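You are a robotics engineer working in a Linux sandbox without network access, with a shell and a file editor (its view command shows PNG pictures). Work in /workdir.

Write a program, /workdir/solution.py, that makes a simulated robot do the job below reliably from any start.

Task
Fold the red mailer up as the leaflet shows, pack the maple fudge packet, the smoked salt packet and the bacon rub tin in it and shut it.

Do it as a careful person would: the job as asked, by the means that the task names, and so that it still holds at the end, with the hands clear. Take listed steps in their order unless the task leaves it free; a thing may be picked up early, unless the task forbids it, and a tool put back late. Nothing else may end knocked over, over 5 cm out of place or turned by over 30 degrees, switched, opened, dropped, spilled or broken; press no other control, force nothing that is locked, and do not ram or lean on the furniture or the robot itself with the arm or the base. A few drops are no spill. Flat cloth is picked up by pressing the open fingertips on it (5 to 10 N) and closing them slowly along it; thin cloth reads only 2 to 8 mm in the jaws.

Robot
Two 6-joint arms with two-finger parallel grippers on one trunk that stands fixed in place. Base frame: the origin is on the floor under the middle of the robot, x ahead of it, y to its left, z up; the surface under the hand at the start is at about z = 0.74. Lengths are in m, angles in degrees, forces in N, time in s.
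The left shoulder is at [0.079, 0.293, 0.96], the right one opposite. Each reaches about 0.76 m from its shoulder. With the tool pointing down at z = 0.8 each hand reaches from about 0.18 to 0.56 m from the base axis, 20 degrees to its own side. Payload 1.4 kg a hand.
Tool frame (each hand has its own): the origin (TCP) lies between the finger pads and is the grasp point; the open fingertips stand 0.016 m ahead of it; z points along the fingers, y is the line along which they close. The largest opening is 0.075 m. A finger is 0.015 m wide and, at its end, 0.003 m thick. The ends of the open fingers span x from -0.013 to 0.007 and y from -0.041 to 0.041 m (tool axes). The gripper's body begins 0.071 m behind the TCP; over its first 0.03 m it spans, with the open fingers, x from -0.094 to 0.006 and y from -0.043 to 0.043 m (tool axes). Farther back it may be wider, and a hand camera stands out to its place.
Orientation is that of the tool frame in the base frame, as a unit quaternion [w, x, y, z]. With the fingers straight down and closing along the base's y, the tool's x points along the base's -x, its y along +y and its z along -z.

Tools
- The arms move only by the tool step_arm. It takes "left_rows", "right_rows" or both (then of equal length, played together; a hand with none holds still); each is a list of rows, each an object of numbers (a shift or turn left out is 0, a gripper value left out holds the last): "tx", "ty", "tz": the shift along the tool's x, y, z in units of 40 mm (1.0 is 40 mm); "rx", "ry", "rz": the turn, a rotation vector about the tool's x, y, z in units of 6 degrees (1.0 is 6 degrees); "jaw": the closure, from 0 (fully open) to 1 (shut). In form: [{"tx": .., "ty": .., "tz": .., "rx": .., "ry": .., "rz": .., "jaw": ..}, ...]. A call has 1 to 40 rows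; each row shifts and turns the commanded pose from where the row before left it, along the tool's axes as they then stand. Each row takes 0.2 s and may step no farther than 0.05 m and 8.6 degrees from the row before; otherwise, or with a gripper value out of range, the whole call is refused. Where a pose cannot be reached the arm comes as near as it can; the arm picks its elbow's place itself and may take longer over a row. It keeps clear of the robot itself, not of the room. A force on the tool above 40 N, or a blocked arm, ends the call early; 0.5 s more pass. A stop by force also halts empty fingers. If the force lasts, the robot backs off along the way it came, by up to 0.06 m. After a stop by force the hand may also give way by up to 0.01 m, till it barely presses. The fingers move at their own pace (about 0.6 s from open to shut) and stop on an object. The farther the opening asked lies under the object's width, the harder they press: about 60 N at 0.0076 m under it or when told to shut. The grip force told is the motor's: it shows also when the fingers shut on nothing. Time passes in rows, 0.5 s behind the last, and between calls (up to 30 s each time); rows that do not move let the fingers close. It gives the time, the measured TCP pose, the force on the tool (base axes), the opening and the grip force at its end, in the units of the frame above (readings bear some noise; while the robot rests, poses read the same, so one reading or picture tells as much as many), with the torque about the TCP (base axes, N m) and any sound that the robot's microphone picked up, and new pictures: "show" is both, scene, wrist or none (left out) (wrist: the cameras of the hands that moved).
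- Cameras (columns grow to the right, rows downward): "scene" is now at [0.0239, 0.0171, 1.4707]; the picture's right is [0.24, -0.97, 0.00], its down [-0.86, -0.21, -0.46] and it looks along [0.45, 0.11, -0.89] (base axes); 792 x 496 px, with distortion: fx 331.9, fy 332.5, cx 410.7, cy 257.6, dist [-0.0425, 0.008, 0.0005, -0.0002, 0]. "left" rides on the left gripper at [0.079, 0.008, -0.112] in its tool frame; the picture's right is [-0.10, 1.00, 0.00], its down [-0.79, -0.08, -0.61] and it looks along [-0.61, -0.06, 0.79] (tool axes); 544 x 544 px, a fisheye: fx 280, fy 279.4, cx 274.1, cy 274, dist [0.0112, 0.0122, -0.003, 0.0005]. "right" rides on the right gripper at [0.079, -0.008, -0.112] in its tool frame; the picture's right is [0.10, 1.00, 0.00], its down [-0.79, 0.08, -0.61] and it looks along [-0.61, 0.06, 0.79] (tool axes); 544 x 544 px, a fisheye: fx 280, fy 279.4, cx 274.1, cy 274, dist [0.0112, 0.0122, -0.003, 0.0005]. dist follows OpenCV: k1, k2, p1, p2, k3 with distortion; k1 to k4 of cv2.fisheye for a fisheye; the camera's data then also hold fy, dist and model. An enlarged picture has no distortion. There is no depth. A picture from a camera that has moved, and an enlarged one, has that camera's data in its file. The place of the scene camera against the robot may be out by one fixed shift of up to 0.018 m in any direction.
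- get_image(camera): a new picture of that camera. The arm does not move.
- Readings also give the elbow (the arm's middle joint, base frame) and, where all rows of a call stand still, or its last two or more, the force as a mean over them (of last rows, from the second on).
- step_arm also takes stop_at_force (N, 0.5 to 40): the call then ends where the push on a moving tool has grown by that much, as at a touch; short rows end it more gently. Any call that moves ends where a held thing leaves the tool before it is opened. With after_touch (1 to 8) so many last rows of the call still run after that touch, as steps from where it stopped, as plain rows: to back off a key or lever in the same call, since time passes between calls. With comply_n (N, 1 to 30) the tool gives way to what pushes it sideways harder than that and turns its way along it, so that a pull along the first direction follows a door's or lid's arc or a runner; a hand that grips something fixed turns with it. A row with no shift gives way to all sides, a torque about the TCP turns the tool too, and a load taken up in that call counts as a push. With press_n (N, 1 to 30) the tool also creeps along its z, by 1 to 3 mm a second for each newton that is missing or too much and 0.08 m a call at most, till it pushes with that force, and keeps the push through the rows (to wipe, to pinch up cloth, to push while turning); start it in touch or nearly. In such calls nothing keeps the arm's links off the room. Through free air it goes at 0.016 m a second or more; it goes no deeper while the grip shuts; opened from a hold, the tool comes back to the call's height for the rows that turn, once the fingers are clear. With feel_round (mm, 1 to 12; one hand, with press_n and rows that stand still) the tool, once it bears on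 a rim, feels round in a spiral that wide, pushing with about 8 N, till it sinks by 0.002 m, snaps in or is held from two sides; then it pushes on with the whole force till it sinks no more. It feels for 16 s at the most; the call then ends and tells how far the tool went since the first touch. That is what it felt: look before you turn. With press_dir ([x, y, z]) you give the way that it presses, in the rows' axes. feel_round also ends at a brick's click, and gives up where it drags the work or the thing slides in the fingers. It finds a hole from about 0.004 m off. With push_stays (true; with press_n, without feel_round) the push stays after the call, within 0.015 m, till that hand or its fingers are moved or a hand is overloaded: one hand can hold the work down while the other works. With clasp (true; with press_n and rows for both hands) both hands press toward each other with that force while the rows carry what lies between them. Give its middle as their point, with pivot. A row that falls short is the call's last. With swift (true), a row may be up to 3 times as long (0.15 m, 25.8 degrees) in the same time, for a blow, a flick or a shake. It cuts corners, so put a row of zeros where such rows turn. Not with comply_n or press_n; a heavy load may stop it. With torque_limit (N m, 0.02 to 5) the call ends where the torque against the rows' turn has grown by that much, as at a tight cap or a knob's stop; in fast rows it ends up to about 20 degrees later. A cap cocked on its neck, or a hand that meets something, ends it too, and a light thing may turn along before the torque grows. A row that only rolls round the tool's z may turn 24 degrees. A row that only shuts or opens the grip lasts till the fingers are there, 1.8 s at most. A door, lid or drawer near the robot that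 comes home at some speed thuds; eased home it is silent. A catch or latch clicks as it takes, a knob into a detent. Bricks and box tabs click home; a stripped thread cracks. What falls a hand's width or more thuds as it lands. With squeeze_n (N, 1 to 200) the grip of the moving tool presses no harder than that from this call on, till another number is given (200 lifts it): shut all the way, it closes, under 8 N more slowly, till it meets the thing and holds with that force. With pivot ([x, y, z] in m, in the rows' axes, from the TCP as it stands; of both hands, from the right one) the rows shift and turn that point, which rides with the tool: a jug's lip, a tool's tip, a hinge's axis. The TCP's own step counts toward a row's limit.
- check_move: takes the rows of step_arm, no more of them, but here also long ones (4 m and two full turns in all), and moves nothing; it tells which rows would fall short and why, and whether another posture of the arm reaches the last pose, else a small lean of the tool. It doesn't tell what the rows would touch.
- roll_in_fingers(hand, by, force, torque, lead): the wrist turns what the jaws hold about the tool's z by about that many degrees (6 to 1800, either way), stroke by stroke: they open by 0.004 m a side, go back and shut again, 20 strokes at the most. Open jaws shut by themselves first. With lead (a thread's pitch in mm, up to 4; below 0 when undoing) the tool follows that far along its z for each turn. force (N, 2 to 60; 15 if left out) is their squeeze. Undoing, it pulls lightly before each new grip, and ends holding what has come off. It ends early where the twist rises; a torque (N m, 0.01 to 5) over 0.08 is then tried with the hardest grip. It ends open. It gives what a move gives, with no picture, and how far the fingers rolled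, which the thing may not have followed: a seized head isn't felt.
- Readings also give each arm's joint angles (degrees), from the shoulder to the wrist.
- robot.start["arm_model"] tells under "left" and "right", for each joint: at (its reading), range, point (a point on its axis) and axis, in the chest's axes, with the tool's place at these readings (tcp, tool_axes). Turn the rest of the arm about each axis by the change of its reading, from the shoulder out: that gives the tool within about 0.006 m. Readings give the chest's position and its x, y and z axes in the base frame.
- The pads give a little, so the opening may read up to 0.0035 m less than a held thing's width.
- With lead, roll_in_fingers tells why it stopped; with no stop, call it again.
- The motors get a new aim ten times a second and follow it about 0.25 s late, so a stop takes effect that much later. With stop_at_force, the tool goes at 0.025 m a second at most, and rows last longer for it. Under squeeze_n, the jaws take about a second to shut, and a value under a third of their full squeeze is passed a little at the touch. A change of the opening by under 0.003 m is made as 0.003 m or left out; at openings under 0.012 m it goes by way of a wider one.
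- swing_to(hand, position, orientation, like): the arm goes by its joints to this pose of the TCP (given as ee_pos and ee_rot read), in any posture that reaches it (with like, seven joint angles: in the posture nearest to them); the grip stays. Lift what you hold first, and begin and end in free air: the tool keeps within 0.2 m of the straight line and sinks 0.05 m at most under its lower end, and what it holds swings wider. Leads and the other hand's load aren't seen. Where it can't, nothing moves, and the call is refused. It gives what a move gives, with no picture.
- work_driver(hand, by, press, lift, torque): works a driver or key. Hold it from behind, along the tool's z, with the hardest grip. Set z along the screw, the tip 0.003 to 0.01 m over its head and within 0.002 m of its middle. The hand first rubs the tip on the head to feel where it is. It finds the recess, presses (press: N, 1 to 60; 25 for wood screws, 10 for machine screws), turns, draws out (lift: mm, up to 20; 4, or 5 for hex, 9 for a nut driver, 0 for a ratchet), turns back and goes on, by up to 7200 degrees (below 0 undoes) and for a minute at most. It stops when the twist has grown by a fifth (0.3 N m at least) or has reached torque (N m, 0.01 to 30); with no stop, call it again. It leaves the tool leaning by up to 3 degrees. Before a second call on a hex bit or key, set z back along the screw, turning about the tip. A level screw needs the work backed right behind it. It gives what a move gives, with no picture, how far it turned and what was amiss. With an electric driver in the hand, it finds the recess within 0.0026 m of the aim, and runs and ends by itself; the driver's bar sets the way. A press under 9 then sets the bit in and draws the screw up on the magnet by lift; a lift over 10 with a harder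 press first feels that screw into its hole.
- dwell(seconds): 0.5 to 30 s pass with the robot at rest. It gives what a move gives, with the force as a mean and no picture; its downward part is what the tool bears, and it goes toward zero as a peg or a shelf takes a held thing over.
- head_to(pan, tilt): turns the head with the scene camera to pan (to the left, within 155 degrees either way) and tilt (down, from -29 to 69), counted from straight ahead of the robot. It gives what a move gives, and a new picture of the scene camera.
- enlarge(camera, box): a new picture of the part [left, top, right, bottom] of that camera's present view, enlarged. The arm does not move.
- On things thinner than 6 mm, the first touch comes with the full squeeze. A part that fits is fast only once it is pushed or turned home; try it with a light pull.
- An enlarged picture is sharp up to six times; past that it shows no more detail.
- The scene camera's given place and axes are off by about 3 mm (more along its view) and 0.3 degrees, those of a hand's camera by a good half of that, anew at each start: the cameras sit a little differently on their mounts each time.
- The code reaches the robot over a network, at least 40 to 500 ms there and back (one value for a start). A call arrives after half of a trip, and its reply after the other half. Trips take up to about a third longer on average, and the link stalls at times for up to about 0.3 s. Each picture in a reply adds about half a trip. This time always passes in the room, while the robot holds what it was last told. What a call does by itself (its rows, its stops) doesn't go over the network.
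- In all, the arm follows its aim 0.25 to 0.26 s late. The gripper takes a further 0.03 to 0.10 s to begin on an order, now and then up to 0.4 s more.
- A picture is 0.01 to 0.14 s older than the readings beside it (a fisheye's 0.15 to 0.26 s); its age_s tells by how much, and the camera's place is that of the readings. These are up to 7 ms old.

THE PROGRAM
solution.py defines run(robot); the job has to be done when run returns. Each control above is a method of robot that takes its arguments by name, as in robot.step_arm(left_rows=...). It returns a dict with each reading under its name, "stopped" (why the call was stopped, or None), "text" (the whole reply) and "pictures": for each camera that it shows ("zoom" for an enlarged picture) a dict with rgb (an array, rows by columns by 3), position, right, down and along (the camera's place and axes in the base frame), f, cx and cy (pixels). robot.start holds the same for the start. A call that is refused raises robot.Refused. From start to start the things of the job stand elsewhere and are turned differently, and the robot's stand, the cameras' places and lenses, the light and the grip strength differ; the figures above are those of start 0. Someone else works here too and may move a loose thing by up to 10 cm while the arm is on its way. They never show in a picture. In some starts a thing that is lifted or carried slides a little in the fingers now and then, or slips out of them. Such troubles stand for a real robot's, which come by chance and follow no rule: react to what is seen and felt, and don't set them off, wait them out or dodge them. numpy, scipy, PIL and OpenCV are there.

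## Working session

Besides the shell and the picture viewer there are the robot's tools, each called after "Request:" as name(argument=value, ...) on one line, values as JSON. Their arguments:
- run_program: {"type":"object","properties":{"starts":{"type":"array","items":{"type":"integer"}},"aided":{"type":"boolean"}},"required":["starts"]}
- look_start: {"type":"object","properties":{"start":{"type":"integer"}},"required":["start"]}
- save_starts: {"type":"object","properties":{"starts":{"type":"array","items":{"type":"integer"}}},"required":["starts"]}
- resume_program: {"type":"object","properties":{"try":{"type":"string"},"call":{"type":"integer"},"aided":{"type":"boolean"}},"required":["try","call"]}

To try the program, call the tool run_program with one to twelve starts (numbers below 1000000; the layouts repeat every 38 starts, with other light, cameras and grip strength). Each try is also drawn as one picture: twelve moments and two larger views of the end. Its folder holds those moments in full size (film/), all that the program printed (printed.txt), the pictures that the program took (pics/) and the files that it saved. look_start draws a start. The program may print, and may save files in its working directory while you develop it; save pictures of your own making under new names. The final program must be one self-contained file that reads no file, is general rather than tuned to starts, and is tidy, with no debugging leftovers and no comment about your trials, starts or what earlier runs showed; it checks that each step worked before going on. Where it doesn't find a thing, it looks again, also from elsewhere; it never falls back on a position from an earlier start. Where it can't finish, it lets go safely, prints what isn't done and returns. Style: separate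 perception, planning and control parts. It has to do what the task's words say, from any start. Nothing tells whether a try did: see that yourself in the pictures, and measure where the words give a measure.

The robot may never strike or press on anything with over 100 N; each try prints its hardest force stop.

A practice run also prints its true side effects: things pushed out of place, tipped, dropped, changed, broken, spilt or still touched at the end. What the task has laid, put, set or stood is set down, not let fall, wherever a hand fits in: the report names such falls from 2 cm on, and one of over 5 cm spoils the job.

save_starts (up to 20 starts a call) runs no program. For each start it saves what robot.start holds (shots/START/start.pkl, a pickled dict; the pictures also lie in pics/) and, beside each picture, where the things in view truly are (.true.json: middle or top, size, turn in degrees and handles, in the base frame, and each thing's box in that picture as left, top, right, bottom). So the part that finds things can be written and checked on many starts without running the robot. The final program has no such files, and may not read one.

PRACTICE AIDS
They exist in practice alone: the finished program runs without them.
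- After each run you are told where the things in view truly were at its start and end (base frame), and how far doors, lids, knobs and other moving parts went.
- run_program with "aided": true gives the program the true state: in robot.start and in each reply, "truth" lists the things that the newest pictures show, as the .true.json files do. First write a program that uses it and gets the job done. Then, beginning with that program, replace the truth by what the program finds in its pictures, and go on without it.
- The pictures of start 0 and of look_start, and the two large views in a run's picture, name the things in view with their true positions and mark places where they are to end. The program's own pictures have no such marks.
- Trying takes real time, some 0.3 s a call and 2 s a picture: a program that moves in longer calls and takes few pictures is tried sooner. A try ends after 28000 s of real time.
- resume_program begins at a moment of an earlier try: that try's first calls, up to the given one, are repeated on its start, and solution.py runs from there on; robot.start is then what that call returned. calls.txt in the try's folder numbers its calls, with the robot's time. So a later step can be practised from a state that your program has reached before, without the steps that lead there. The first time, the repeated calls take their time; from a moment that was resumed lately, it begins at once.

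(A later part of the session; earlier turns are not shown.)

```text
truly, parts that move: red mailer front wall turns from 90 (shut) to 0 (open) degrees: 0 at the start, 0 to 0 on the way, 0 at the end; red mailer right inner wall turns from 90 (shut) to 0 (open) degrees: 0 at the start, 0 to 0 on the way, 0 at the end; red mailer right back ear turns from 90 (shut) to 0 (open) degrees: 0 at the start, 0 to 0 on the way, 0 at the end; red mailer right wall top turns from 90 (shut) to 0 (open) degrees: 0 at the start, 0 to 0 on the way, 0 at the end; red mailer right front ear turns from 90 (shut) to 0 (open) degrees: -0 at the start, -0 to -0 on the way, -0 at the end; red mailer right lid wing turns from 90 (shut) to 0 (open) degrees: 0 at the start, 0 to 0 on the way, 0 at the end; red mailer right outer wall turns from 90 (shut) to 0 (open) degrees: -0 at the start, -0 to -0 on the way, -0 at the end; red mailer left front ear turns from 90 (shut) to 0 (open) degrees: -0 at the start, -0 to -0 on the way, -0 at the end

start 286: the program ran to its end; ended at 952 s after 367 calls; force stops 2, the hardest at 40 N; side effects: none; picture: runs/053_start286/film.png
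truly, at the start (base frame, m): red mailer middle [0.453, -0.147, 0.741], turned -95.0 degrees; maple fudge packet middle [0.394, 0.273, 0.749], turned 131.0 degrees; red mailer inside top [0.457, -0.147, 0.743], turned -95.0 degrees; smoked salt packet middle [0.532, 0.248, 0.749], turned -171.0 degrees; bacon rub tin middle [0.684, -0.41, 0.749], turned -57.0 degrees; red mailer left front ear middle [0.378, -0.019, 0.741], turned to -0.0 degrees (shut 90.0, open 0.0); red mailer left inner wall middle [0.472, 0.051, 0.741], turned to 0.0 degrees (shut 90.0, open 0.0); red mailer left wall top middle [0.469, 0.017, 0.741], turned to 0.0 degrees (shut 90.0, open 0.0); red mailer left outer wall middle [0.465, -0.017, 0.741], turned to -0.0 degrees (shut 90.0, open 0.0); red mailer front wall middle [0.366, -0.138, 0.741], turned to 0.0 degrees (shut 90.0, open 0.0); red mailer right inner wall middle [0.434, -0.345, 0.741], turned to 0.0 degrees (shut 90.0, open 0.0); red mailer left back ear middle [0.551, -0.036, 0.741], turned to 0.0 degrees (shut 90.0, open 0.0); red mailer right front ear middle [0.355, -0.258, 0.741], turned to -0.0 degrees (shut 90.0, open 0.0); red mailer right wall top middle [0.437, -0.311, 0.741], turned to 0.0 degrees (shut 90.0, open 0.0); large drip ring middle [0.429, -0.674, 0.746], turned -90.0 degrees; red mailer right outer wall middle [0.44, -0.276, 0.741], turned to -0.0 degrees (shut 90.0, open 0.0)
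truly, at the end (base frame, m): red mailer middle [0.391, 0.004, 0.742], turned -93.0 degrees; maple fudge packet middle [0.427, 0.355, 0.749], turned -176.0 degrees; red mailer inside top [0.395, 0.004, 0.743], turned -93.0 degrees; smoked salt packet middle [0.539, 0.355, 0.749], turned -178.0 degrees; bacon rub tin middle [0.684, -0.41, 0.749], turned -57.0 degrees; copper coil middle [0.429, 0.569, 0.757], turned -90.0 degrees; coil rest middle [0.429, 0.569, 0.747], turned -90.0 degrees; red mailer left inner wall middle [0.402, 0.203, 0.742], turned to 0.3 degrees (shut 90.0, open 0.0); red mailer right lid wing middle [0.456, -0.11, 0.859], turned to 5.3 degrees (shut 90.0, open 0.0); red mailer right wall top middle [0.386, -0.091, 0.806], turned to 70.0 degrees (shut 90.0, open 0.0); red mailer left wall top middle [0.4, 0.169, 0.742], turned to 0.1 degrees (shut 90.0, open 0.0); red mailer right front ear middle [0.354, -0.089, 0.773], turned to 89.5 degrees (shut 90.0, open 0.0); red mailer right outer wall middle [0.386, -0.094, 0.773], turned to 89.6 degrees (shut 90.0, open 0.0); red mailer right inner wall middle [0.386, -0.086, 0.776], turned to 106.1 degrees (shut 90.0, open 0.0); red mailer left lid wing middle [0.47, 0.11, 0.858], turned to 0.1 degrees (shut 90.0, open 0.0); red mailer right back ear middle [0.42, -0.093, 0.773], turned to 89.5 degrees (shut 90.0, open 0.0)
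truly, parts that move: red mailer left front ear turns from 90 (shut) to 0 (open) degrees: -0 at the start, -17.5 to 165.3 on the way, 96 at the end; red mailer left inner wall turns from 90 (shut) to 0 (open) degrees: 0 at the start, -0.1 to 0.6 on the way, 0.3 at the end; red mailer left wall top turns from 90 (shut) to 0 (open) degrees: 0 at the start, -0.6 to 0.2 on the way, 0.1 at the end; red mailer left outer wall turns from 90 (shut) to 0 (open) degrees: -0 at the start, -0.3 to 3.8 on the way, 0.3 at the end; red mailer front wall turns from 90 (shut) to 0 (open) degrees: 0 at the start, 0 to 144.2 on the way, 87.9 at the end; red mailer right inner wall turns from 90 (shut) to 0 (open) degrees: 0 at the start, -0.1 to 110 on the way, 106.1 at the end; red mailer left back ear turns from 90 (shut) to 0 (open) degrees: 0 at the start, -49.8 to 161.3 on the way, 93.2 at the end; red mailer right front ear turns from 90 (shut) to 0 (open) degrees: -0 at the start, -17.5 to 165.2 on the way, 89.5 at the end

start 155: the program ran to its end; ended at 249 s after 136 calls; force stops 0; side effects: none; picture: runs/053_start155/film.png
truly, at the start (base frame, m): red mailer middle [0.26, -0.047, 0.741], turned -101.0 degrees; maple fudge packet middle [0.466, 0.19, 0.749], turned 156.0 degrees; red mailer inside top [0.264, -0.047, 0.743], turned -101.0 degrees; smoked salt packet middle [0.365, 0.312, 0.749], turned 177.0 degrees; bacon rub tin middle [0.388, -0.278, 0.749], turned 92.0 degrees; red mailer back wall middle [0.346, -0.064, 0.741], turned to -0.0 degrees (shut 90.0, open 0.0); red mailer right back ear middle [0.322, -0.181, 0.741], turned to 0.0 degrees (shut 90.0, open 0.0); red mailer lid middle [0.431, -0.08, 0.741], turned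 to -0.0 degrees (shut 90.0, open 0.0); red mailer right outer wall middle [0.235, -0.174, 0.741], turned to -0.0 degrees (shut 90.0, open 0.0); red mailer right lid wing middle [0.41, -0.189, 0.741], turned to 0.0 degrees (shut 90.0, open 0.0); red mailer right wall top middle [0.228, -0.208, 0.741], turned to 0.0 degrees (shut 90.0, open 0.0); red mailer left inner wall middle [0.298, 0.149, 0.741], turned to 0.0 degrees (shut 90.0, open 0.0); red mailer left back ear middle [0.368, 0.054, 0.741], turned to 0.0 degrees (shut 90.0, open 0.0); red mailer front wall middle [0.174, -0.03, 0.741], turned to 0.0 degrees (shut 90.0, open 0.0); red mailer left wall top middle [0.292, 0.115, 0.741], turned to 0.0 degrees (shut 90.0, open 0.0); red mailer left outer wall middle [0.285, 0.081, 0.741], turned to -0.0 degrees (shut 90.0, open 0.0)
truly, at the end (base frame, m): red mailer middle [0.318, -0.028, 0.742], turned -99.0 degrees; maple fudge packet middle [0.45, 0.377, 0.749], turned -177.0 degrees; red mailer inside top [0.322, -0.028, 0.743], turned -99.0 degrees; smoked salt packet middle [0.353, 0.352, 0.749], turned 131.0 degrees; bacon rub tin middle [0.422, -0.352, 0.749], turned -177.0 degrees; red mailer right inner wall middle [0.289, -0.225, 0.742], turned to -0.0 degrees (shut 90.0, open 0.0); copper coil middle [0.229, 0.619, 0.757], turned -90.0 degrees; red mailer right wall top middle [0.294, -0.191, 0.742], turned to -0.0 degrees (shut 90.0, open 0.0); coil rest middle [0.229, 0.619, 0.747], turned -90.0 degrees; large drip ring middle [0.229, -0.624, 0.746], turned -90.0 degrees; pan support middle [0.409, -0.631, 0.767], turned -90.0 degrees; red mailer left inner wall middle [0.347, 0.169, 0.742], turned to 0.0 degrees (shut 90.0, open 0.0); red mailer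 right outer wall middle [0.299, -0.156, 0.742], turned to 0.0 degrees (shut 90.0, open 0.0); coil carrier middle [0.414, 0.619, 0.752], turned -78.0 degrees; red mailer right back ear middle [0.386, -0.159, 0.742], turned to 0.2 degrees (shut 90.0, open 0.0); red mailer left wall top middle [0.342, 0.135, 0.742], turned to 0.0 degrees (shut 90.0, open 0.0)
truly, parts that move: red mailer back wall turns from 90 (shut) to 0 (open) degrees: -0 at the start, -0.3 to -0 on the way, -0 at the end; red mailer right back ear turns from 90 (shut) to 0 (open) degrees: 0 at the start, 0 to 0.2 on the way, 0.2 at the end; red mailer lid turns from 90 (shut) to 0 (open) degrees: -0 at the start, -0 to -0 on the way, -0 at the end; red mailer right outer wall turns from 90 (shut) to 0 (open) degrees: -0 at the start, -0 to 0.1 on the way, 0 at the end; red mailer right lid wing turns from 90 (shut) to 0 (open) degrees: 0 at the start, 0 to 0 on the way, 0 at the end; red mailer right wall top turns from 90 (shut) to 0 (open) degrees: 0 at the start, -0.1 to 0 on the way, -0 at the end; red mailer left inner wall turns from 90 (shut) to 0 (open) degrees: 0 at the start, 0 to 0 on the way, 0 at the end; red mailer left back ear turns from 90 (shut) to 0 (open) degrees: 0 at the start, 0 to 0.1 on the way, 0.1 at the end

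start 224: the program ran to its end; ended at 867 s after 426 calls; force stops 1, the hardest at 40 N; side effects: gift box right side is still touched; picture: runs/053_start224/film.png
truly, at the start (base frame, m): red mailer middle [0.429, -0.013, 0.741], turned -76.0 degrees; maple fudge packet middle [0.623, 0.214, 0.749], turned -144.0 degrees; red mailer inside top [0.433, -0.012, 0.743], turned -76.0 degrees; smoked salt packet middle [0.537, 0.332, 0.749], turned 117.0 degrees; bacon rub tin middle [0.362, -0.271, 0.749], turned -15.0 degrees; red mailer front wall middle [0.344, -0.035, 0.741], turned to 0.0 degrees (shut 90.0, open 0.0); red mailer right front ear middle [0.375, -0.151, 0.741], turned to -0.0 degrees (shut 90.0, open 0.0); red mailer left inner wall middle [0.379, 0.18, 0.741], turned to 0.0 degrees (shut 90.0, open 0.0); red mailer left wall top middle [0.388, 0.147, 0.741], turned to 0.0 degrees (shut 90.0, open 0.0); red mailer left outer wall middle [0.396, 0.113, 0.741], turned to -0.0 degrees (shut 90.0, open 0.0); red mailer right outer wall middle [0.461, -0.139, 0.741], turned to -0.0 degrees (shut 90.0, open 0.0); red mailer left front ear middle [0.315, 0.082, 0.741], turned to -0.0 degrees (shut 90.0, open 0.0); red mailer right wall top middle [0.47, -0.172, 0.741], turned to 0.0 degrees (shut 90.0, open 0.0); red mailer left back ear middle [0.483, 0.125, 0.741], turned to 0.0 degrees (shut 90.0, open 0.0); red mailer right inner wall middle [0.479, -0.206, 0.741], turned to 0.0 degrees (shut 90.0, open 0.0); red mailer back wall middle [0.514, 0.009, 0.741], turned to -0.0 degrees (shut 90.0, open 0.0)
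truly, at the end (base frame, m): red mailer middle [0.39, -0.044, 0.741], turned -91.0 degrees; maple fudge packet middle [0.399, 0.006, 0.752], turned 176.0 degrees; red mailer inside top [0.394, -0.044, 0.743], turned -91.0 degrees; smoked salt packet middle [0.391, -0.043, 0.752], turned 179.0 degrees; bacon rub tin middle [0.384, -0.097, 0.752], turned 13.0 degrees; red mailer right front ear middle [0.356, -0.138, 0.772], turned to 90.0 degrees (shut 90.0, open 0.0); red mailer right outer wall middle [0.388, -0.142, 0.773], turned to 90.4 degrees (shut 90.0, open 0.0); red mailer right inner wall middle [0.388, -0.135, 0.774], turned to 91.9 degrees (shut 90.0, open 0.0); red mailer right wall top middle [0.388, -0.139, 0.805], turned to 87.4 degrees (shut 90.0, open 0.0); red mailer front wall middle [0.334, -0.043, 0.773], turned to 89.6 degrees (shut 90.0, open 0.0); red mailer right lid wing middle [0.435, -0.156, 0.859], turned to -1.6 degrees (shut 90.0, open 0.0); red mailer back wall middle [0.446, -0.046, 0.773], turned to 90.7 degrees (shut 90.0, open 0.0); red mailer lid middle [0.437, -0.045, 0.859], turned to 8.5 degrees (shut 90.0, open 0.0); red mailer left inner wall middle [0.393, 0.047, 0.773], turned to 86.4 degrees (shut 90.0, open 0.0); red mailer left outer wall middle [0.393, 0.054, 0.773], turned to 89.6 degrees (shut 90.0, open 0.0); red mailer left wall top middle [0.393, 0.051, 0.804], turned to 93.0 degrees (shut 90.0, open 0.0)
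truly, parts that move: red mailer front wall turns from 90 (shut) to 0 (open) degrees: 0 at the start, 0 to 144.8 on the way, 89.6 at the end; red mailer right front ear turns from 90 (shut) to 0 (open) degrees: -0 at the start, -18.8 to 160.2 on the way, 90 at the end; red mailer left inner wall turns from 90 (shut) to 0 (open) degrees: 0 at the start, -0.1 to 105.1 on the way, 86.4 at the end; red mailer left wall top turns from 90 (shut) to 0 (open) degrees: 0 at the start, -0.5 to 98.2 on the way, 93 at the end; red mailer left outer wall turns from 90 (shut) to 0 (open) degrees: -0 at the start, -0.2 to 89.9 on the way, 89.6 at the end; red mailer right outer wall turns from 90 (shut) to 0 (open) degrees: -0 at the start, -0 to 90.4 on the way, 90.4 at the end; red mailer left front ear turns from 90 (shut) to 0 (open) degrees: -0 at the start, -18.8 to 165.4 on the way, 89.6 at the end; red mailer right wall top turns from 90 (shut) to 0 (open) degrees: 0 at the start, -0.1 to 94.6 on the way, 87.4 at the end

start 230: the program ran to its end; ended at 532 s after 248 calls; force stops 2, the hardest at 40 N; side effects: none; picture: runs/053_start230/film.png
truly, at the start (base frame, m): red mailer middle [0.304, -0.14, 0.741], turned -10.0 degrees; maple fudge packet middle [0.493, 0.182, 0.749], turned 163.0 degrees; red mailer inside top [0.304, -0.136, 0.743], turned -10.0 degrees; smoked salt packet middle [0.289, 0.262, 0.749], turned 85.0 degrees; bacon rub tin middle [0.309, -0.41, 0.749], turned -166.0 degrees; red mailer left lid wing middle [0.224, 0.05, 0.741], turned to 0.0 degrees (shut 90.0, open 0.0); red mailer lid middle [0.333, 0.032, 0.741], turned to -0.0 degrees (shut 90.0, open 0.0); red mailer tuck flap middle [0.347, 0.113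, 0.741], turned to -0.0 degrees (shut 90.0, open 0.0); red mailer left back ear middle [0.2, -0.035, 0.741], turned to 0.0 degrees (shut 90.0, open 0.0); red mailer back wall middle [0.318, -0.053, 0.741], turned to -0.0 degrees (shut 90.0, open 0.0); red mailer front wall middle [0.289, -0.227, 0.741], turned to 0.0 degrees (shut 90.0, open 0.0); red mailer right lid wing middle [0.442, 0.014, 0.741], turned to 0.0 degrees (shut 90.0, open 0.0); red mailer right front ear middle [0.408, -0.246, 0.741], turned to -0.0 degrees (shut 90.0, open 0.0); red mailer left outer wall middle [0.176, -0.119, 0.741], turned to -0.0 degrees (shut 90.0, open 0.0); red mailer right outer wall middle [0.432, -0.162, 0.741], turned to -0.0 degrees (shut 90.0, open 0.0); red mailer right back ear middle [0.436, -0.075, 0.741], turned to 0.0 degrees (shut 90.0, open 0.0)
truly, at the end (base frame, m): red mailer middle [0.318, -0.006, 0.742], turned -111.0 degrees; maple fudge packet middle [0.417, 0.353, 0.749], turned 179.0 degrees; red mailer inside top [0.321, -0.007, 0.743], turned -111.0 degrees; smoked salt packet middle [0.51, 0.378, 0.749], turned 89.0 degrees; bacon rub tin middle [0.309, -0.41, 0.749], turned -166.0 degrees; red mailer right front ear middle [0.214, -0.094, 0.771], turned to -7.3 degrees (shut 90.0, open 0.0); red mailer front wall middle [0.26, 0.016, 0.772], turned to 80.6 degrees (shut 90.0, open 0.0); red mailer right outer wall middle [0.271, -0.127, 0.742], turned to -0.0 degrees (shut 90.0, open 0.0); red mailer right wall top middle [0.258, -0.16, 0.742], turned to 0.1 degrees (shut 90.0, open 0.0); red mailer back wall middle [0.371, -0.026, 0.773], turned to 88.9 degrees (shut 90.0, open 0.0); red mailer right back ear middle [0.334, -0.14, 0.772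], turned to -15.3 degrees (shut 90.0, open 0.0); red mailer right lid wing middle [0.328, -0.128, 0.86], turned to 3.9 degrees (shut 90.0, open 0.0); red mailer lid middle [0.369, -0.025, 0.859], turned to 3.9 degrees (shut 90.0, open 0.0); red mailer right inner wall middle [0.246, -0.192, 0.742], turned to -0.0 degrees (shut 90.0, open 0.0); red mailer left front ear middle [0.288, 0.129, 0.769], turned to -37.0 degrees (shut 90.0, open 0.0); red mailer left outer wall middle [0.364, 0.116, 0.742], turned to 1.0 degrees (shut 90.0, open 0.0)
truly, parts that move: red mailer left lid wing turns from 90 (shut) to 0 (open) degrees: 0 at the start, 0 to 1.2 on the way, 1.1 at the end; red mailer lid turns from 90 (shut) to 0 (open) degrees: -0 at the start, -0.5 to 12.4 on the way, 3.9 at the end; red mailer tuck flap turns from 90 (shut) to 0 (open) degrees: -0 at the start, -1.1 to 0.1 on the way, -1.1 at the end; red mailer left back ear turns from 90 (shut) to 0 (open) degrees: 0 at the start, -32.5 to 1.3 on the way, -15.3 at the end; red mailer back wall turns from 90 (shut) to 0 (open) degrees: -0 at the start, -0.6 to 149.4 on the way, 88.9 at the end; red mailer front wall turns from 90 (shut) to 0 (open) degrees: 0 at the start, 0 to 144.8 on the way, 80.6 at the end; red mailer right lid wing turns from 90 (shut) to 0 (open) degrees: 0 at the start, 0 to 16.5 on the way, 3.9 at the end; red mailer right front ear turns from 90 (shut) to 0 (open) degrees: -0 at the start, -18.9 to 0.4 on the way, -7.3 at the end

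start 277: the program ran to its end; ended at 945 s after 380 calls; force stops 0; side effects: none; picture: runs/053_start277/film.png
truly, at the start (base frame, m): red mailer middle [0.364, 0.037, 0.741], turned -152.0 degrees; maple fudge packet middle [0.644, 0.078, 0.749], turned 46.0 degrees; red mailer inside top [0.366, 0.034, 0.743], turned -152.0 degrees; smoked salt packet middle [0.545, 0.285, 0.749], turned 71.0 degrees; bacon rub tin middle [0.229, -0.168, 0.749], turned 146.0 degrees; red mailer right back ear middle [0.299, -0.095, 0.741], turned to 0.0 degrees (shut 90.0, open 0.0); red mailer right lid wing middle [0.348, -0.169, 0.741], turned to 0.0 degrees (shut 90.0, open 0.0); red mailer right outer wall middle [0.249, -0.023, 0.741], turned to -0.0 degrees (shut 90.0, open 0.0); red mailer back wall middle [0.405, -0.04, 0.741], turned to -0.0 degrees (shut 90.0, open 0.0); red mailer right wall top middle [0.218, -0.04, 0.741], turned to 0.0 degrees (shut 90.0, open 0.0); red mailer lid middle [0.446, -0.117, 0.741], turned to -0.0 degrees (shut 90.0, open 0.0); red mailer right inner wall middle [0.188, -0.056, 0.741], turned to 0.0 degrees (shut 90.0, open 0.0); red mailer front wall middle [0.323, 0.115, 0.741], turned to 0.0 degrees (shut 90.0, open 0.0); red mailer left front ear middle [0.429, 0.17, 0.741], turned to -0.0 degrees (shut 90.0, open 0.0); red mailer right front ear middle [0.217, 0.058, 0.741], turned to -0.0 degrees (shut 90.0, open 0.0); red mailer tuck flap middle [0.484, -0.19, 0.741], turned to -0.0 degrees (shut 90.0, open 0.0)
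truly, at the end (base frame, m): red mailer middle [0.403, 0.003, 0.741], turned -91.0 degrees; maple fudge packet middle [0.568, 0.34, 0.749], turned -179.0 degrees; red mailer inside top [0.407, 0.003, 0.743], turned -91.0 degrees; smoked salt packet middle [0.586, 0.241, 0.749], turned 65.0 degrees; bacon rub tin middle [0.249, -0.291, 0.749], turned -118.0 degrees; red mailer left inner wall middle [0.406, 0.202, 0.742], turned to 0.4 degrees (shut 90.0, open 0.0); pan support middle [0.055, -0.523, 0.767], turned -135.0 degrees; red mailer left wall top middle [0.405, 0.168, 0.742], turned to 0.1 degrees (shut 90.0, open 0.0); red mailer right lid wing middle [0.469, -0.108, 0.859], turned to 8.9 degrees (shut 90.0, open 0.0); red mailer left lid wing middle [0.475, 0.112, 0.859], turned to 0.2 degrees (shut 90.0, open 0.0); red mailer right wall top middle [0.402, -0.092, 0.806], turned to 69.9 degrees (shut 90.0, open 0.0); red mailer right front ear middle [0.369, -0.092, 0.773], turned to 89.5 degrees (shut 90.0, open 0.0); red mailer left outer wall middle [0.405, 0.133, 0.742], turned to 0.2 degrees (shut 90.0, open 0.0); red mailer left front ear middle [0.372, 0.095, 0.773], turned to 96.9 degrees (shut 90.0, open 0.0); red mailer right outer wall middle [0.402, -0.095, 0.773], turned to 89.7 degrees (shut 90.0, open 0.0); red mailer right inner wall middle [0.402, -0.087, 0.776], turned to 106.4 degrees (shut 90.0, open 0.0)
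truly, parts that move: red mailer right back ear turns from 90 (shut) to 0 (open) degrees: 0 at the start, -30.4 to 159.6 on the way, 89.5 at the end; red mailer right lid wing turns from 90 (shut) to 0 (open) degrees: 0 at the start, 0 to 23.2 on the way, 8.9 at the end; red mailer right outer wall turns from 90 (shut) to 0 (open) degrees: -0 at the start, -0 to 90.6 on the way, 89.7 at the end; red mailer back wall turns from 90 (shut) to 0 (open) degrees: -0 at the start, -1 to 148.9 on the way, 86.5 at the end; red mailer right wall top turns from 90 (shut) to 0 (open) degrees: 0 at the start, 0 to 98.2 on the way, 69.9 at the end; red mailer lid turns from 90 (shut) to 0 (open) degrees: -0 at the start, -20.4 to 15.3 on the way, -6.8 at the end; red mailer right inner wall turns from 90 (shut) to 0 (open) degrees: 0 at the start, 0 to 110.1 on the way, 106.4 at the end; red mailer front wall turns from 90 (shut) to 0 (open) degrees: 0 at the start, 0 to 143.9 on the way, 87.4 at the end

start 173: the program ran to its end; ended at 239 s after 113 calls; force stops 0; side effects: none; picture: runs/053_start173/film.png
truly, at the start (base frame, m): red mailer middle [0.301, 0.177, 0.741], turned -122.0 degrees; maple fudge packet middle [0.222, 0.35, 0.749], turned -48.0 degrees; red mailer inside top [0.304, 0.175, 0.743], turned -122.0 degrees; smoked salt packet middle [0.313, 0.433, 0.749], turned 101.0 degrees; bacon rub tin middle [0.334, -0.225, 0.749], turned 19.0 degrees; red mailer right outer wall middle [0.231, 0.067, 0.741], turned to -0.0 degrees (shut 90.0, open 0.0); red mailer right wall top middle [0.213, 0.037, 0.741], turned to 0.0 degrees (shut 90.0, open 0.0); red mailer right back ear middle [0.31, 0.029, 0.741], turned to 0.0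 degrees (shut 90.0, open 0.0); red mailer right inner wall middle [0.194, 0.009, 0.741], turned to 0.0 degrees (shut 90.0, open 0.0); red mailer right front ear middle [0.163, 0.122, 0.741], turned to -0.0 degrees (shut 90.0, open 0.0); red mailer left front ear middle [0.292, 0.324, 0.741], turned to -0.0 degrees (shut 90.0, open 0.0); red mailer back wall middle [0.375, 0.129, 0.741], turned to -0.0 degrees (shut 90.0, open 0.0); red mailer left wall top middle [0.389, 0.316, 0.741], turned to 0.0 degrees (shut 90.0, open 0.0); red mailer right lid wing middle [0.389, -0.01, 0.741], turned to 0.0 degrees (shut 90.0, open 0.0); red mailer left inner wall middle [0.408, 0.345, 0.741], turned to 0.0 degrees (shut 90.0, open 0.0); red mailer left outer wall middle [0.37, 0.286, 0.741], turned to -0.0 degrees (shut 90.0, open 0.0)
truly, at the end (base frame, m): red mailer middle [0.318, 0.139, 0.742], turned -120.0 degrees; maple fudge packet middle [0.469, 0.434, 0.749], turned -56.0 degrees; red mailer inside top [0.321, 0.137, 0.743], turned -120.0 degrees; smoked salt packet middle [0.313, 0.433, 0.749], turned 101.0 degrees; bacon rub tin middle [0.423, -0.343, 0.749], turned 110.0 degrees; red mailer left front ear middle [0.304, 0.287, 0.742], turned to 0.0 degrees (shut 90.0, open 0.0); red mailer left inner wall middle [0.418, 0.311, 0.742], turned to -0.0 degrees (shut 90.0, open 0.0); large drip ring middle [0.279, -0.574, 0.746], turned -90.0 degrees; red mailer left wall top middle [0.401, 0.282, 0.742], turned to 0.0 degrees (shut 90.0, open 0.0); red mailer left outer wall middle [0.383, 0.252, 0.742], turned to 0.0 degrees (shut 90.0, open 0.0); red mailer front wall middle [0.242, 0.184, 0.742], turned to 0.1 degrees (shut 90.0, open 0.0); pan support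 middle [0.459, -0.581, 0.767], turned -90.0 degrees; copper coil middle [0.279, 0.669, 0.757], turned -90.0 degrees; coil rest middle [0.279, 0.669, 0.747], turned -90.0 degrees; red mailer left back ear middle [0.453, 0.199, 0.742], turned to 0.0 degrees (shut 90.0, open 0.0); coil carrier middle [0.464, 0.669, 0.752], turned -78.0 degrees
truly, parts that move: red mailer right outer wall turns from 90 (shut) to 0 (open) degrees: -0 at the start, -0 to 0.1 on the way, 0.1 at the end; red mailer right wall top turns from 90 (shut) to 0 (open) degrees: 0 at the start, 0 to 0 on the way, 0 at the end; red mailer right back ear turns from 90 (shut) to 0 (open) degrees: 0 at the start, 0 to 0 on the way, 0 at the end; red mailer right inner wall turns from 90 (shut) to 0 (open) degrees: 0 at the start, 0 to 0 on the way, 0 at the end; red mailer right front ear turns from 90 (shut) to 0 (open) degrees: -0 at the start, -0 to -0 on the way, 0 at the end; red mailer left front ear turns from 90 (shut) to 0 (open) degrees: -0 at the start, -0 to -0 on the way, 0 at the end; red mailer back wall turns from 90 (shut) to 0 (open) degrees: -0 at the start, -0 to -0 on the way, 0 at the end; red mailer left wall top turns from 90 (shut) to 0 (open) degrees: 0 at the start, 0 to 0 on the way, 0 at the end

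start 213: the program ran to its end; ended at 1179 s after 536 calls; force stops 0; side effects: gift box left side is still touched; picture: runs/053_start213/film.png
truly, at the start (base frame, m): red mailer middle [0.473, 0.149, 0.741], turned 107.0 degrees; maple fudge packet middle [0.324, 0.314, 0.749], turned 89.0 degrees; red mailer inside top [0.469, 0.148, 0.743], turned 107.0 degrees; smoked salt packet middle [0.539, 0.372, 0.749], turned -14.0 degrees; bacon rub tin middle [0.477, -0.146, 0.749], turned -41.0 degrees; red mailer left lid wing middle [0.337, -0.006, 0.741], turned to 0.0 degrees (shut 90.0, open 0.0); red mailer tuck flap middle [0.226, 0.076, 0.741], turned to -0.0 degrees (shut 90.0, open 0.0); red mailer lid middle [0.306, 0.099, 0.741], turned to -0.0 degrees (shut 90.0, open 0.0); red mailer right back ear middle [0.355, 0.24, 0.741], turned to 0.0 degrees (shut 90.0, open 0.0); red mailer right lid wing middle [0.274, 0.205, 0.741], turned to 0.0 degrees (shut 90.0, open 0.0); red mailer left back ear middle [0.424, 0.01, 0.741], turned to 0.0 degrees (shut 90.0, open 0.0); red mailer back wall middle [0.388, 0.124, 0.741], turned to -0.0 degrees (shut 90.0, open 0.0); red mailer right outer wall middle [0.436, 0.274, 0.741], turned to -0.0 degrees (shut 90.0, open 0.0); red mailer right wall top middle [0.426, 0.307, 0.741], turned to 0.0 degrees (shut 90.0, open 0.0); red mailer right inner wall middle [0.416, 0.34, 0.741], turned to 0.0 degrees (shut 90.0, open 0.0); red mailer left outer wall middle [0.51, 0.025, 0.741], turned to -0.0 degrees (shut 90.0, open 0.0)
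truly, at the end (base frame, m): red mailer middle [0.338, 0.047, 0.741], turned -106.0 degrees; maple fudge packet middle [0.351, 0.101, 0.752], turned 162.0 degrees; red mailer inside top [0.342, 0.046, 0.743], turned -106.0 degrees; smoked salt packet middle [0.34, 0.053, 0.752], turned -18.0 degrees; bacon rub tin middle [0.329, 0.01, 0.752], turned 1.0 degrees; red mailer left front ear middle [0.334, 0.147, 0.772], turned to 90.0 degrees (shut 90.0, open 0.0); red mailer left outer wall middle [0.365, 0.141, 0.773], turned to 89.6 degrees (shut 90.0, open 0.0); red mailer left inner wall middle [0.363, 0.135, 0.774], turned to 90.3 degrees (shut 90.0, open 0.0); red mailer left wall top middle [0.364, 0.138, 0.805], turned to 89.1 degrees (shut 90.0, open 0.0); red mailer front wall middle [0.284, 0.063, 0.773], turned to 89.7 degrees (shut 90.0, open 0.0); red mailer left lid wing middle [0.379, 0.122, 0.852], turned to 97.9 degrees (shut 90.0, open 0.0); red mailer back wall middle [0.392, 0.031, 0.773], turned to 90.7 degrees (shut 90.0, open 0.0); red mailer lid middle [0.377, 0.035, 0.857], turned to 14.9 degrees (shut 90.0, open 0.0); red mailer right inner wall middle [0.313, -0.041, 0.773], turned to 89.0 degrees (shut 90.0, open 0.0); red mailer right outer wall middle [0.311, -0.048, 0.773], turned to 89.6 degrees (shut 90.0, open 0.0); red mailer right wall top middle [0.312, -0.045, 0.805], turned to 90.3 degrees (shut 90.0, open 0.0)
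truly, parts that move: red mailer left lid wing turns from 90 (shut) to 0 (open) degrees: 0 at the start, 0 to 167.3 on the way, 97.9 at the end; red mailer tuck flap turns from 90 (shut) to 0 (open) degrees: -0 at the start, -3 to 0.2 on the way, -3 at the end; red mailer lid turns from 90 (shut) to 0 (open) degrees: -0 at the start, -9.2 to 29.8 on the way, 14.9 at the end; red mailer right back ear turns from 90 (shut) to 0 (open) degrees: 0 at the start, -35 to 156.8 on the way, 90.1 at the end; red mailer right lid wing turns from 90 (shut) to 0 (open) degrees: 0 at the start, -5.7 to 32 on the way, 15.7 at the end; red mailer left back ear turns from 90 (shut) to 0 (open) degrees: 0 at the start, -35 to 156.9 on the way, 89.5 at the end; red mailer back wall turns from 90 (shut) to 0 (open) degrees: -0 at the start, -1.3 to 150.1 on the way, 90.7 at the end; red mailer right outer wall turns from 90 (shut) to 0 (open) degrees: -0 at the start, -0 to 90.4 on the way, 89.6 at the end

start 261: the program ran to its end; ended at 872 s after 426 calls; force stops 0; side effects: none; picture: runs/053_start261/film.png
truly, at the start (base frame, m): red mailer middle [0.29, 0.03, 0.741], turned -28.0 degrees; maple fudge packet middle [0.298, 0.35, 0.749], turned -15.0 degrees; red mailer inside top [0.292, 0.033, 0.743], turned -28.0 degrees; smoked salt packet middle [0.442, 0.374, 0.749], turned 152.0 degrees; bacon rub tin middle [0.234, -0.137, 0.749], turned -131.0 degrees; red mailer front wall middle [0.249, -0.048, 0.741], turned to 0.0 degrees (shut 90.0, open 0.0); red mailer left lid wing middle [0.276, 0.236, 0.741], turned to 0.0 degrees (shut 90.0, open 0.0); red mailer right front ear middle [0.355, -0.103, 0.741], turned to -0.0 degrees (shut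 90.0, open 0.0); red mailer left front ear middle [0.144, 0.01, 0.741], turned to -0.0 degrees (shut 90.0, open 0.0); red mailer left back ear middle [0.225, 0.163, 0.741], turned to 0.0 degrees (shut 90.0, open 0.0); red mailer right outer wall middle [0.405, -0.032, 0.741], turned to -0.0 degrees (shut 90.0, open 0.0); red mailer left outer wall middle [0.176, 0.091, 0.741], turned to -0.0 degrees (shut 90.0, open 0.0); red mailer lid middle [0.373, 0.184, 0.741], turned to -0.0 degrees (shut 90.0, open 0.0); red mailer tuck flap middle [0.412, 0.256, 0.741], turned to -0.0 degrees (shut 90.0, open 0.0); red mailer back wall middle [0.332, 0.107, 0.741], turned to -0.0 degrees (shut 90.0, open 0.0); red mailer right wall top middle [0.435, -0.048, 0.741], turned to 0.0 degrees (shut 90.0, open 0.0)
truly, at the end (base frame, m): red mailer middle [0.391, 0.012, 0.742], turned -89.0 degrees; maple fudge packet middle [0.285, 0.362, 0.749], turned -18.0 degrees; red mailer inside top [0.395, 0.013, 0.743], turned -89.0 degrees; smoked salt packet middle [0.442, 0.374, 0.749], turned 152.0 degrees; bacon rub tin middle [0.432, -0.343, 0.749], turned -74.0 degrees; large drip ring middle [0.229, -0.524, 0.746], turned -90.0 degrees; pan support middle [0.409, -0.531, 0.767], turned -90.0 degrees; red mailer left inner wall middle [0.386, 0.212, 0.742], turned to 0.3 degrees (shut 90.0, open 0.0); red mailer left wall top middle [0.387, 0.177, 0.742], turned to -0.1 degrees (shut 90.0, open 0.0); red mailer right wall top middle [0.394, -0.136, 0.785], turned to 10.3 degrees (shut 90.0, open 0.0); red mailer right inner wall middle [0.394, -0.118, 0.81], turned to 81.1 degrees (shut 90.0, open 0.0); red mailer left lid wing middle [0.481, 0.125, 0.854], turned to 0.1 degrees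 (shut 90.0, open 0.0); chrome bezel middle [0.269, -0.674, 0.744], turned -90.0 degrees; large flame cap middle [0.354, -0.671, 0.747], turned -90.0 degrees; red mailer left outer wall middle [0.388, 0.142, 0.742], turned to 0.0 degrees (shut 90.0, open 0.0); red mailer left front ear middle [0.354, 0.106, 0.774], turned to 90.4 degrees (shut 90.0, open 0.0)
truly, parts that move: red mailer front wall turns from 90 (shut) to 0 (open) degrees: 0 at the start, 0 to 145.9 on the way, 84.2 at the end; red mailer left lid wing turns from 90 (shut) to 0 (open) degrees: 0 at the start, 0 to 0.3 on the way, 0.1 at the end; red mailer right front ear turns from 90 (shut) to 0 (open) degrees: -0 at the start, -22 to 158 on the way, 90.9 at the end; red mailer left front ear turns from 90 (shut) to 0 (open) degrees: -0 at the start, -42.6 to 166.1 on the way, 90.4 at the end; red mailer left back ear turns from 90 (shut) to 0 (open) degrees: 0 at the start, -29.2 to 156 on the way, 89.1 at the end; red mailer right outer wall turns from 90 (shut) to 0 (open) degrees: -0 at the start, -0 to 91.3 on the way, 41.7 at the end; red mailer left outer wall turns from 90 (shut) to 0 (open) degrees: -0 at the start, -0.6 to 3 on the way, 0 at the end; red mailer lid turns from 90 (shut) to 0 (open) degrees: -0 at the start, -16.3 to 14.4 on the way, -8.9 at the end

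start 266: the program ran to its end; ended at 187 s after 119 calls; force stops 0; side effects: none; picture: runs/053_start266/film.png
truly, at the start (base frame, m): red mailer middle [0.306, -0.05, 0.741], turned -80.0 degrees; maple fudge packet middle [0.357, 0.304, 0.749], turned 168.0 degrees; red mailer inside top [0.31, -0.049, 0.743], turned -80.0 degrees; smoked salt packet middle [0.566, 0.141, 0.749], turned 49.0 degrees; bacon rub tin middle [0.506, -0.276, 0.749], turned 109.0 degrees; red mailer right outer wall middle [0.329, -0.178, 0.741], turned to -0.0 degrees (shut 90.0, open 0.0); red mailer front wall middle [0.219, -0.066, 0.741], turned to -0.0 degrees (shut 90.0, open 0.0); red mailer back wall middle [0.393, -0.034, 0.741], turned to -0.0 degrees (shut 90.0, open 0.0); red mailer right front ear middle [0.242, -0.184, 0.741], turned to -0.0 degrees (shut 90.0, open 0.0); red mailer right back ear middle [0.412, -0.153, 0.741], turned to 0.0 degrees (shut 90.0, open 0.0); red mailer right wall top middle [0.335, -0.212, 0.741], turned to 0.0 degrees (shut 90.0, open 0.0); red mailer left wall top middle [0.276, 0.112, 0.741], turned to 0.0 degrees (shut 90.0, open 0.0); red mailer left outer wall middle [0.283, 0.078, 0.741], turned to -0.0 degrees (shut 90.0, open 0.0); red mailer left inner wall middle [0.27, 0.146, 0.741], turned to 0.0 degrees (shut 90.0, open 0.0); red mailer right inner wall middle [0.341, -0.246, 0.741], turned to 0.0 degrees (shut 90.0, open 0.0); red mailer left front ear middle [0.199, 0.053, 0.741], turned to -0.0 degrees (shut 90.0, open 0.0)
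truly, at the end (base frame, m): red mailer middle [0.306, -0.05, 0.741], turned -80.0 degrees; maple fudge packet middle [0.42, 0.353, 0.749], turned -176.0 degrees; red mailer inside top [0.31, -0.049, 0.743], turned -80.0 degrees; smoked salt packet middle [0.506, 0.35, 0.749], turned 0.0 degrees; bacon rub tin middle [0.417, -0.343, 0.749], turned -159.0 degrees; copper coil middle [0.329, 0.569, 0.757], turned -90.0 degrees; coil rest middle [0.329, 0.569, 0.747], turned -90.0 degrees; red mailer right inner wall middle [0.341, -0.246, 0.741], turned to 0.0 degrees (shut 90.0, open 0.0); red mailer right wall top middle [0.335, -0.212, 0.741], turned to 0.0 degrees (shut 90.0, open 0.0); red mailer right front ear middle [0.242, -0.184, 0.741], turned to -0.0 degrees (shut 90.0, open 0.0); red mailer right outer wall middle [0.329, -0.178, 0.741], turned to -0.0 degrees (shut 90.0, open 0.0); red mailer left inner wall middle [0.27, 0.146, 0.741], turned to 0.0 degrees (shut 90.0, open 0.0); large drip ring middle [0.329, -0.674, 0.746], turned -90.0 degrees; coil carrier middle [0.514, 0.569, 0.752], turned -78.0 degrees; red mailer right back ear middle [0.412, -0.153, 0.741], turned to 0.0 degrees (shut 90.0, open 0.0); red mailer left wall top middle [0.276, 0.112, 0.741], turned to 0.0 degrees (shut 90.0, open 0.0)
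truly, parts that move: red mailer right outer wall turns from 90 (shut) to 0 (open) degrees: -0 at the start, -0 to -0 on the way, -0 at the end; red mailer front wall turns from 90 (shut) to 0 (open) degrees: -0 at the start, -0 to -0 on the way, -0 at the end; red mailer back wall turns from 90 (shut) to 0 (open) degrees: -0 at the start, -0 to -0 on the way, -0 at the end; red mailer right front ear turns from 90 (shut) to 0 (open) degrees: -0 at the start, -0 to -0 on the way, -0 at the end; red mailer right back ear turns from 90 (shut) to 0 (open) degrees: 0 at the start, 0 to 0 on the way, 0 at the end; red mailer right wall top turns from 90 (shut) to 0 (open) degrees: 0 at the start, 0 to 0 on the way, 0 at the end; red mailer left wall top turns from 90 (shut) to 0 (open) degrees: 0 at the start, 0 to 0 on the way, 0 at the end; red mailer left outer wall turns from 90 (shut) to 0 (open) degrees: -0 at the start, -0 to -0 on the way, -0 at the end
```

```bash
cd /workdir/runs; for s in 169 232 266 155 173; do echo "#### $s"; grep -v 'journey\|===' 053_start$s/log.txt | cut -c1-165 | tail -22; done
```

```text
#### 169
   fit 63 scene 0.0 fold_front_wall>measured
   fit 64 scene 0.12 fold_front_wall>measured
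   fit 65 scene 0.04 fold_front_wall>measured
While trying to raise the front wall: the mailer is not to be seen
   fit 66 scene 0.0 fold_front_wall>measured
   fit 67 scene 0.12 fold_front_wall>measured
   fit 68 scene 0.05 fold_front_wall>measured
While trying to raise the front wall: the mailer is not to be seen
   fit 69 scene 0.0 fold_front_wall>measured
   fit 70 scene 0.13 fold_front_wall>measured
   fit 71 scene 0.07 fold_front_wall>measured
While trying to raise the front wall: the mailer is not to be seen
   fit 72 scene 0.0 fold_front_wall>measured
   fit 73 scene 0.12 fold_front_wall>measured
   fit 74 scene 0.06 fold_front_wall>measured
While trying to raise the front wall: the mailer is not to be seen
   fit 75 scene 0.0 fold_front_wall>measured
   fit 76 scene 0.11 fold_front_wall>measured
   fit 77 scene 0.04 fold_front_wall>measured
While trying to raise the front wall: the mailer is not to be seen
FAILURE could not raise the front wall
[78 138s]   end real 386 cpu 20: fw=66 bw=3 l=3 at[ 350. -388. -122.   37.]
#### 232
[6 8s] raise the front wall
[10 8s] clear the table
[18 53s] clear the table
   STOPPED 20 l>raise_front_wall>make_room>clear>move_aside>drag>move>move stopped in row 21 (left hand): the force on the tool passed its limit  [3.3, -2.2, -1.8] [
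While trying to clear the table: stopped in row 21 (left hand): the force on the tool passed its limit at 40 N (the readings are from after the stop); the commanded 
[26 91s] clear the table
   STOPPED 28 l>raise_front_wall>make_room>clear>move_aside>drag>move>move stopped in row 13 (left hand): the force on the tool passed its limit  [2.5, -1.7, -0.2] [
While trying to clear the table: stopped in row 13 (left hand): the force on the tool passed its limit at 40 N (the readings are from after the stop); the commanded 
[34 135s] clear the table
   STOPPED 36 l>raise_front_wall>make_room>clear>move_aside>drag>move>move stopped in row 20 (left hand): the force on the tool passed its limit  [2.5, -2.1, -0.8] [
While trying to clear the table: stopped in row 20 (left hand): the force on the tool passed its limit at 40 N (the readings are from after the stop); the commanded 
[42 170s] clear the table
[50 211s] clear the table
   STOPPED 52 l>raise_front_wall>make_room>clear>move_aside>drag>move>move stopped in row 18 (left hand): the force on the tool passed its limit  [2.1, -1.6, -1.0] [
While trying to clear the table: stopped in row 18 (left hand): the force on the tool passed its limit at 40 N (the readings are from after the stop); the commanded 
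[58 246s] clear the table
[66 280s] clear the table
   STOPPED 68 l>raise_front_wall>make_room>clear>move_aside>drag>move>move stopped in row 15 (left hand): the force on the tool passed its limit  [2.1, -1.8, -1.0] [
While trying to clear the table: stopped in row 15 (left hand): the force on the tool passed its limit at 40 N (the readings are from after the stop); the commanded 
[74 309s] clear the table
FAILURE could not clear the table
[83 340s]   end real 694 cpu 192: 
#### 266
[74 122s] raise the front wall
[78 122s] bite grip -1 70 ease 7
   TEXT 81 left hand out of reach, approached as far as the arm can: row 3 (row 3: the arm would meet the robot's body; short by 0.011 m and 0.0 degrees)
While trying to raise the front wall: the left hand fell short
[85 138s]   measured fw~-4 | 
[85 138s] raise the front wall
[89 138s] bite grip -1 70 ease 7
   TEXT 92 left hand out of reach, approached as far as the arm can: row 3 (row 3: the arm would meet the robot's body; short by 0.011 m and 0.0 degrees)
While trying to raise the front wall: the left hand fell short
[96 154s]   measured fw~-4 | 
[96 154s] raise the front wall
[100 154s] bite grip -1 70 ease 7
   TEXT 103 left hand out of reach, approached as far as the arm can: row 3 (row 3: the arm would meet the robot's body; short by 0.01 m and 0.0 degrees)
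While trying to raise the front wall: the left hand fell short
[107 170s]   measured fw~-4 | 
[107 170s] raise the front wall
[111 170s] bite grip -1 70 ease 7
   TEXT 114 left hand out of reach, approached as far as the arm can: row 3 (row 3: the arm would meet the robot's body; short by 0.008 m and 0.0 degrees)
While trying to raise the front wall: the left hand fell short
[118 186s]   measured fw~-4 | 
FAILURE could not raise the front wall
[119 186s]   end real 431 cpu 26: 
#### 155
While trying to raise the front wall: the right hand fell short
[96 187s]   measured fw~6 | fw=11 at[318. -28. -98.   0.]
[96 187s] raise the front wall
[100 187s] bite grip 1 -70 ease 13
[104 198s] bite 7.4
   TEXT 105 right hand out of reach, approached as far as the arm can: row 10 (row 10: the arm would meet the robot's body; short by 0.003 m and 1.0 degrees)
While trying to raise the front wall: the right hand fell short
[109 208s]   measured fw~7 | 
[109 208s] raise the front wall
[113 208s] bite grip 1 -70 ease 13
[117 218s] bite 7.5
   TEXT 118 right hand out of reach, approached as far as the arm can: row 11 (row 11: the arm would meet the robot's body; short by 0.01 m and 2.0 degrees)
While trying to raise the front wall: the right hand fell short
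[122 228s]   measured fw~7 | 
[122 228s] raise the front wall
[126 228s] bite grip 1 -70 ease 13
[130 238s] bite 7.4
   TEXT 131 right hand out of reach, approached as far as the arm can: row 10 (row 10: the arm would meet the robot's body; short by 0.004 m and 1.0 degrees)
While trying to raise the front wall: the right hand fell short
[135 247s]   measured fw~7 | 
FAILURE could not raise the front wall
[136 247s]   end real 493 cpu 27: 
#### 173
While trying to raise the front wall: stopped in row 17 (right hand): the arm was blocked (hand on something outside); the commanded pose is now the measured one
[76 169s]   measured fw~0 | at[ 319.  148. -122.    0.]
[76 169s] raise the front wall
[80 169s] bite grip 1 -70 ease 9
[84 180s] bite 0.2
   STOPPED 85 fold_front_wall>raise_front_wall>move>move stopped in row 18 (right hand): the arm was blocked (hand on something [-1.0, 0.6, 0.3] [-1.7, -2.0, 3.7]
While trying to raise the front wall: stopped in row 18 (right hand): the arm was blocked (hand on something outside); the commanded pose is now the measured one
[88 192s]   measured fw~-0 | at[ 319.  144. -121.    0.]
[88 192s] raise the front wall
[92 192s] bite grip 1 -70 ease 11
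[96 203s] bite 0.1
   STOPPED 97 fold_front_wall>raise_front_wall>move>move stopped in row 18 (right hand): the arm was blocked (hand on something [0.2, -0.1, 0.8] [-0.8, -2.3, 2.6]
While trying to raise the front wall: stopped in row 18 (right hand): the arm was blocked (hand on something outside); the commanded pose is now the measured one
[100 214s]   measured fw~-0 | 
[100 214s] raise the front wall
[104 214s] bite grip 1 -70 ease 12
[108 226s] bite 0.2
   STOPPED 109 fold_front_wall>raise_front_wall>move>move stopped in row 18 (right hand): the arm was blocked (hand on something [-0.1, -0.7, 0.7] [-0.2, 0.0, 2.4]
While trying to raise the front wall: stopped in row 18 (right hand): the arm was blocked (hand on something outside); the commanded pose is now the measured one
[112 237s]   measured fw~-0 | at[ 318.  139. -120.    0.]
FAILURE could not raise the front wall
[113 237s]   end real 529 cpu 51: 
```

```bash
cd /workdir/runs; grep -v '===' 053_start169/log.txt | cut -c1-200 | head -24; for s in 155 173; do echo "#### $s"; grep -v 'journey\|===\|^While' 053_start$s/log.txt | cut -c1-180 | head -24; done;  echo; grep -v '===\|^While' 053_start266/log.txt | cut -c1-150 | head -14
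```

```text
[6 9s]   measured fw~-2 | at[456.   2. -93.   0.]
[6 9s] raise the front wall
[10 9s] clear the table
[10 9s] park maple fudge packet [570. 214.   0.] 133 -> [356. 376.   0.] 130
   journey left 1 -2 [23. 23.]
[24 41s] bite grip 1 70 ease 19
[28 51s] bite -0.4
[35 69s] bite 6.8
[43 92s] bite 18.3
   STOPPED 45 fold_front_wall>raise_front_wall>move>move stopped in row 5 (right hand): the force on the tool passed its limit  [-0.2, 0.4, 0.3] [-1.7, -0.6, 4.0]
While trying to raise the front wall: stopped in row 5 (right hand): the force on the tool passed its limit at 40 N (the readings are from after the stop); the commanded pose is now the measured one
[48 106s]   measured fw~19 | fw=19 at[466.   1. -94.   0.]
[48 106s] raise the front wall
[52 106s] bite grip 1 70 ease 10
[56 118s] bite 18.8
   STOPPED 60 fold_front_wall>raise_front_wall>move>move stopped in row 15 (right hand): the held thing left the tool; the comm [-0.3, 0.5, -0.3] [-2.1, -0.5, 1.1]
While trying to raise the front wall: stopped in row 15 (right hand): the held thing left the tool; the commanded pose is now the measured one
   fit 63 scene 0.0 fold_front_wall>measured
   fit 64 scene 0.12 fold_front_wall>measured
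   fit 65 scene 0.04 fold_front_wall>measured
While trying to raise the front wall: the mailer is not to be seen
   fit 66 scene 0.0 fold_front_wall>measured
   fit 67 scene 0.12 fold_front_wall>measured
   fit 68 scene 0.05 fold_front_wall>measured
#### 155
[6 8s]   measured fw~1 | at[ 260.  -47. -101.    0.]
[6 8s] raise the front wall
[10 8s] clear the table
[10 8s] park maple fudge packet [471. 189.   0.] 156 -> [452. 376.   0.] 180
[24 37s] clear the table
[24 37s] park smoked salt packet [371. 311.   0.] 176 -> [356. 352.   0.] 130
[38 61s] clear the table
[38 61s] park bacon rub tin [ 391. -280.    0.] 0 -> [ 428. -356.    0.] 90
[52 91s] bite grip 1 -70 ease -10
[57 108s]   measured fw~4 | at[ 282.  -40. -101.    0.]
[57 108s] raise the front wall
[61 108s] bite grip 1 -70 ease -1
   fit 66 scene 0.0 fold_front_wall>measured
[68 126s]   measured fw~-4 | at[ 329.  -26. -101.    0.]
[68 126s] raise the front wall
[72 126s] bite grip 1 -70 ease 21
[76 138s] bite -1.6
[83 155s] bite 7.1
[91 177s] bite 11.4
   TEXT 92 right hand out of reach, approached as far as the arm can: row 12 (row 12: the arm would meet the robot's body; short by 0.008 m and 1.0 degrees)
[96 187s]   measured fw~6 | fw=11 at[318. -28. -98.   0.]
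[96 187s] raise the front wall
[100 187s] bite grip 1 -70 ease 13
[104 198s] bite 7.4
#### 173
[6 8s]   measured fw~2 | at[ 301.  177. -122.    0.]
[6 8s] raise the front wall
[10 8s] clear the table
[10 8s] park maple fudge packet [231. 353.   0.] 132 -> [464. 436.   0.] 130
[24 36s] clear the table
[32 78s] clear the table
[32 78s] park bacon rub tin [ 404. -290.    0.] 0 -> [ 428. -344.    0.] 90
[46 107s] bite grip -1 -70 ease 1
[51 124s]   measured fw~-0 | at[ 319.  152. -122.    0.]
[51 124s] raise the front wall
[55 124s] bite grip 1 -32 ease 8
[59 136s] bite 0.2
   TEXT 60 right hand out of reach, approached as far as the arm can: row 12 (row 12: the arm would meet the robot's body; short by 0.008 m and 1.0 degrees)
[64 147s]   measured fw~-0 | 
[64 147s] raise the front wall
[68 147s] bite grip 1 -70 ease 9
[72 158s] bite 0.1
   STOPPED 73 fold_front_wall>raise_front_wall>move>move stopped in row 17 (right hand): the arm was blocked (hand on something [-0.1, 0.0, 0.3] [-1.6, -0.3, 3.2]
[76 169s]   measured fw~0 | at[ 319.  148. -122.    0.]
[76 169s] raise the front wall
[80 169s] bite grip 1 -70 ease 9
[84 180s] bite 0.2
   STOPPED 85 fold_front_wall>raise_front_wall>move>move stopped in row 18 (right hand): the arm was blocked (hand on something [-1.0, 0.6, 0.3] [-1.7, -2.0, 3.7]
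[88 192s]   measured fw~-0 | at[ 319.  144. -121.    0.]

[6 8s]   measured fw~-4 | at[306. -50. -80.   0.]
[6 8s] raise the front wall
[10 8s] clear the table
[10 8s] park maple fudge packet [359. 308.   0.] 168 -> [428. 352.   0.] 180
[28 37s] clear the table
[28 37s] park smoked salt packet [569. 145.   0.] 48 -> [524. 352.   0.] 0
   journey left 1 -2 [19. 19.]
[42 63s] clear the table
[42 63s] park bacon rub tin [ 512. -275.    0.] 0 -> [ 428. -344.    0.] 90
   journey right 1 -2 [23. 23.]
[56 91s] bite grip -1 70 ease 8
   TEXT 59 left hand out of reach, approached as far as the arm can: row 4 (row 4: the arm would meet the robot's body; short by 0.011 m and 1.0 degre
[63 106s]   measured fw~-4 | 
[63 106s] raise the front wall
```

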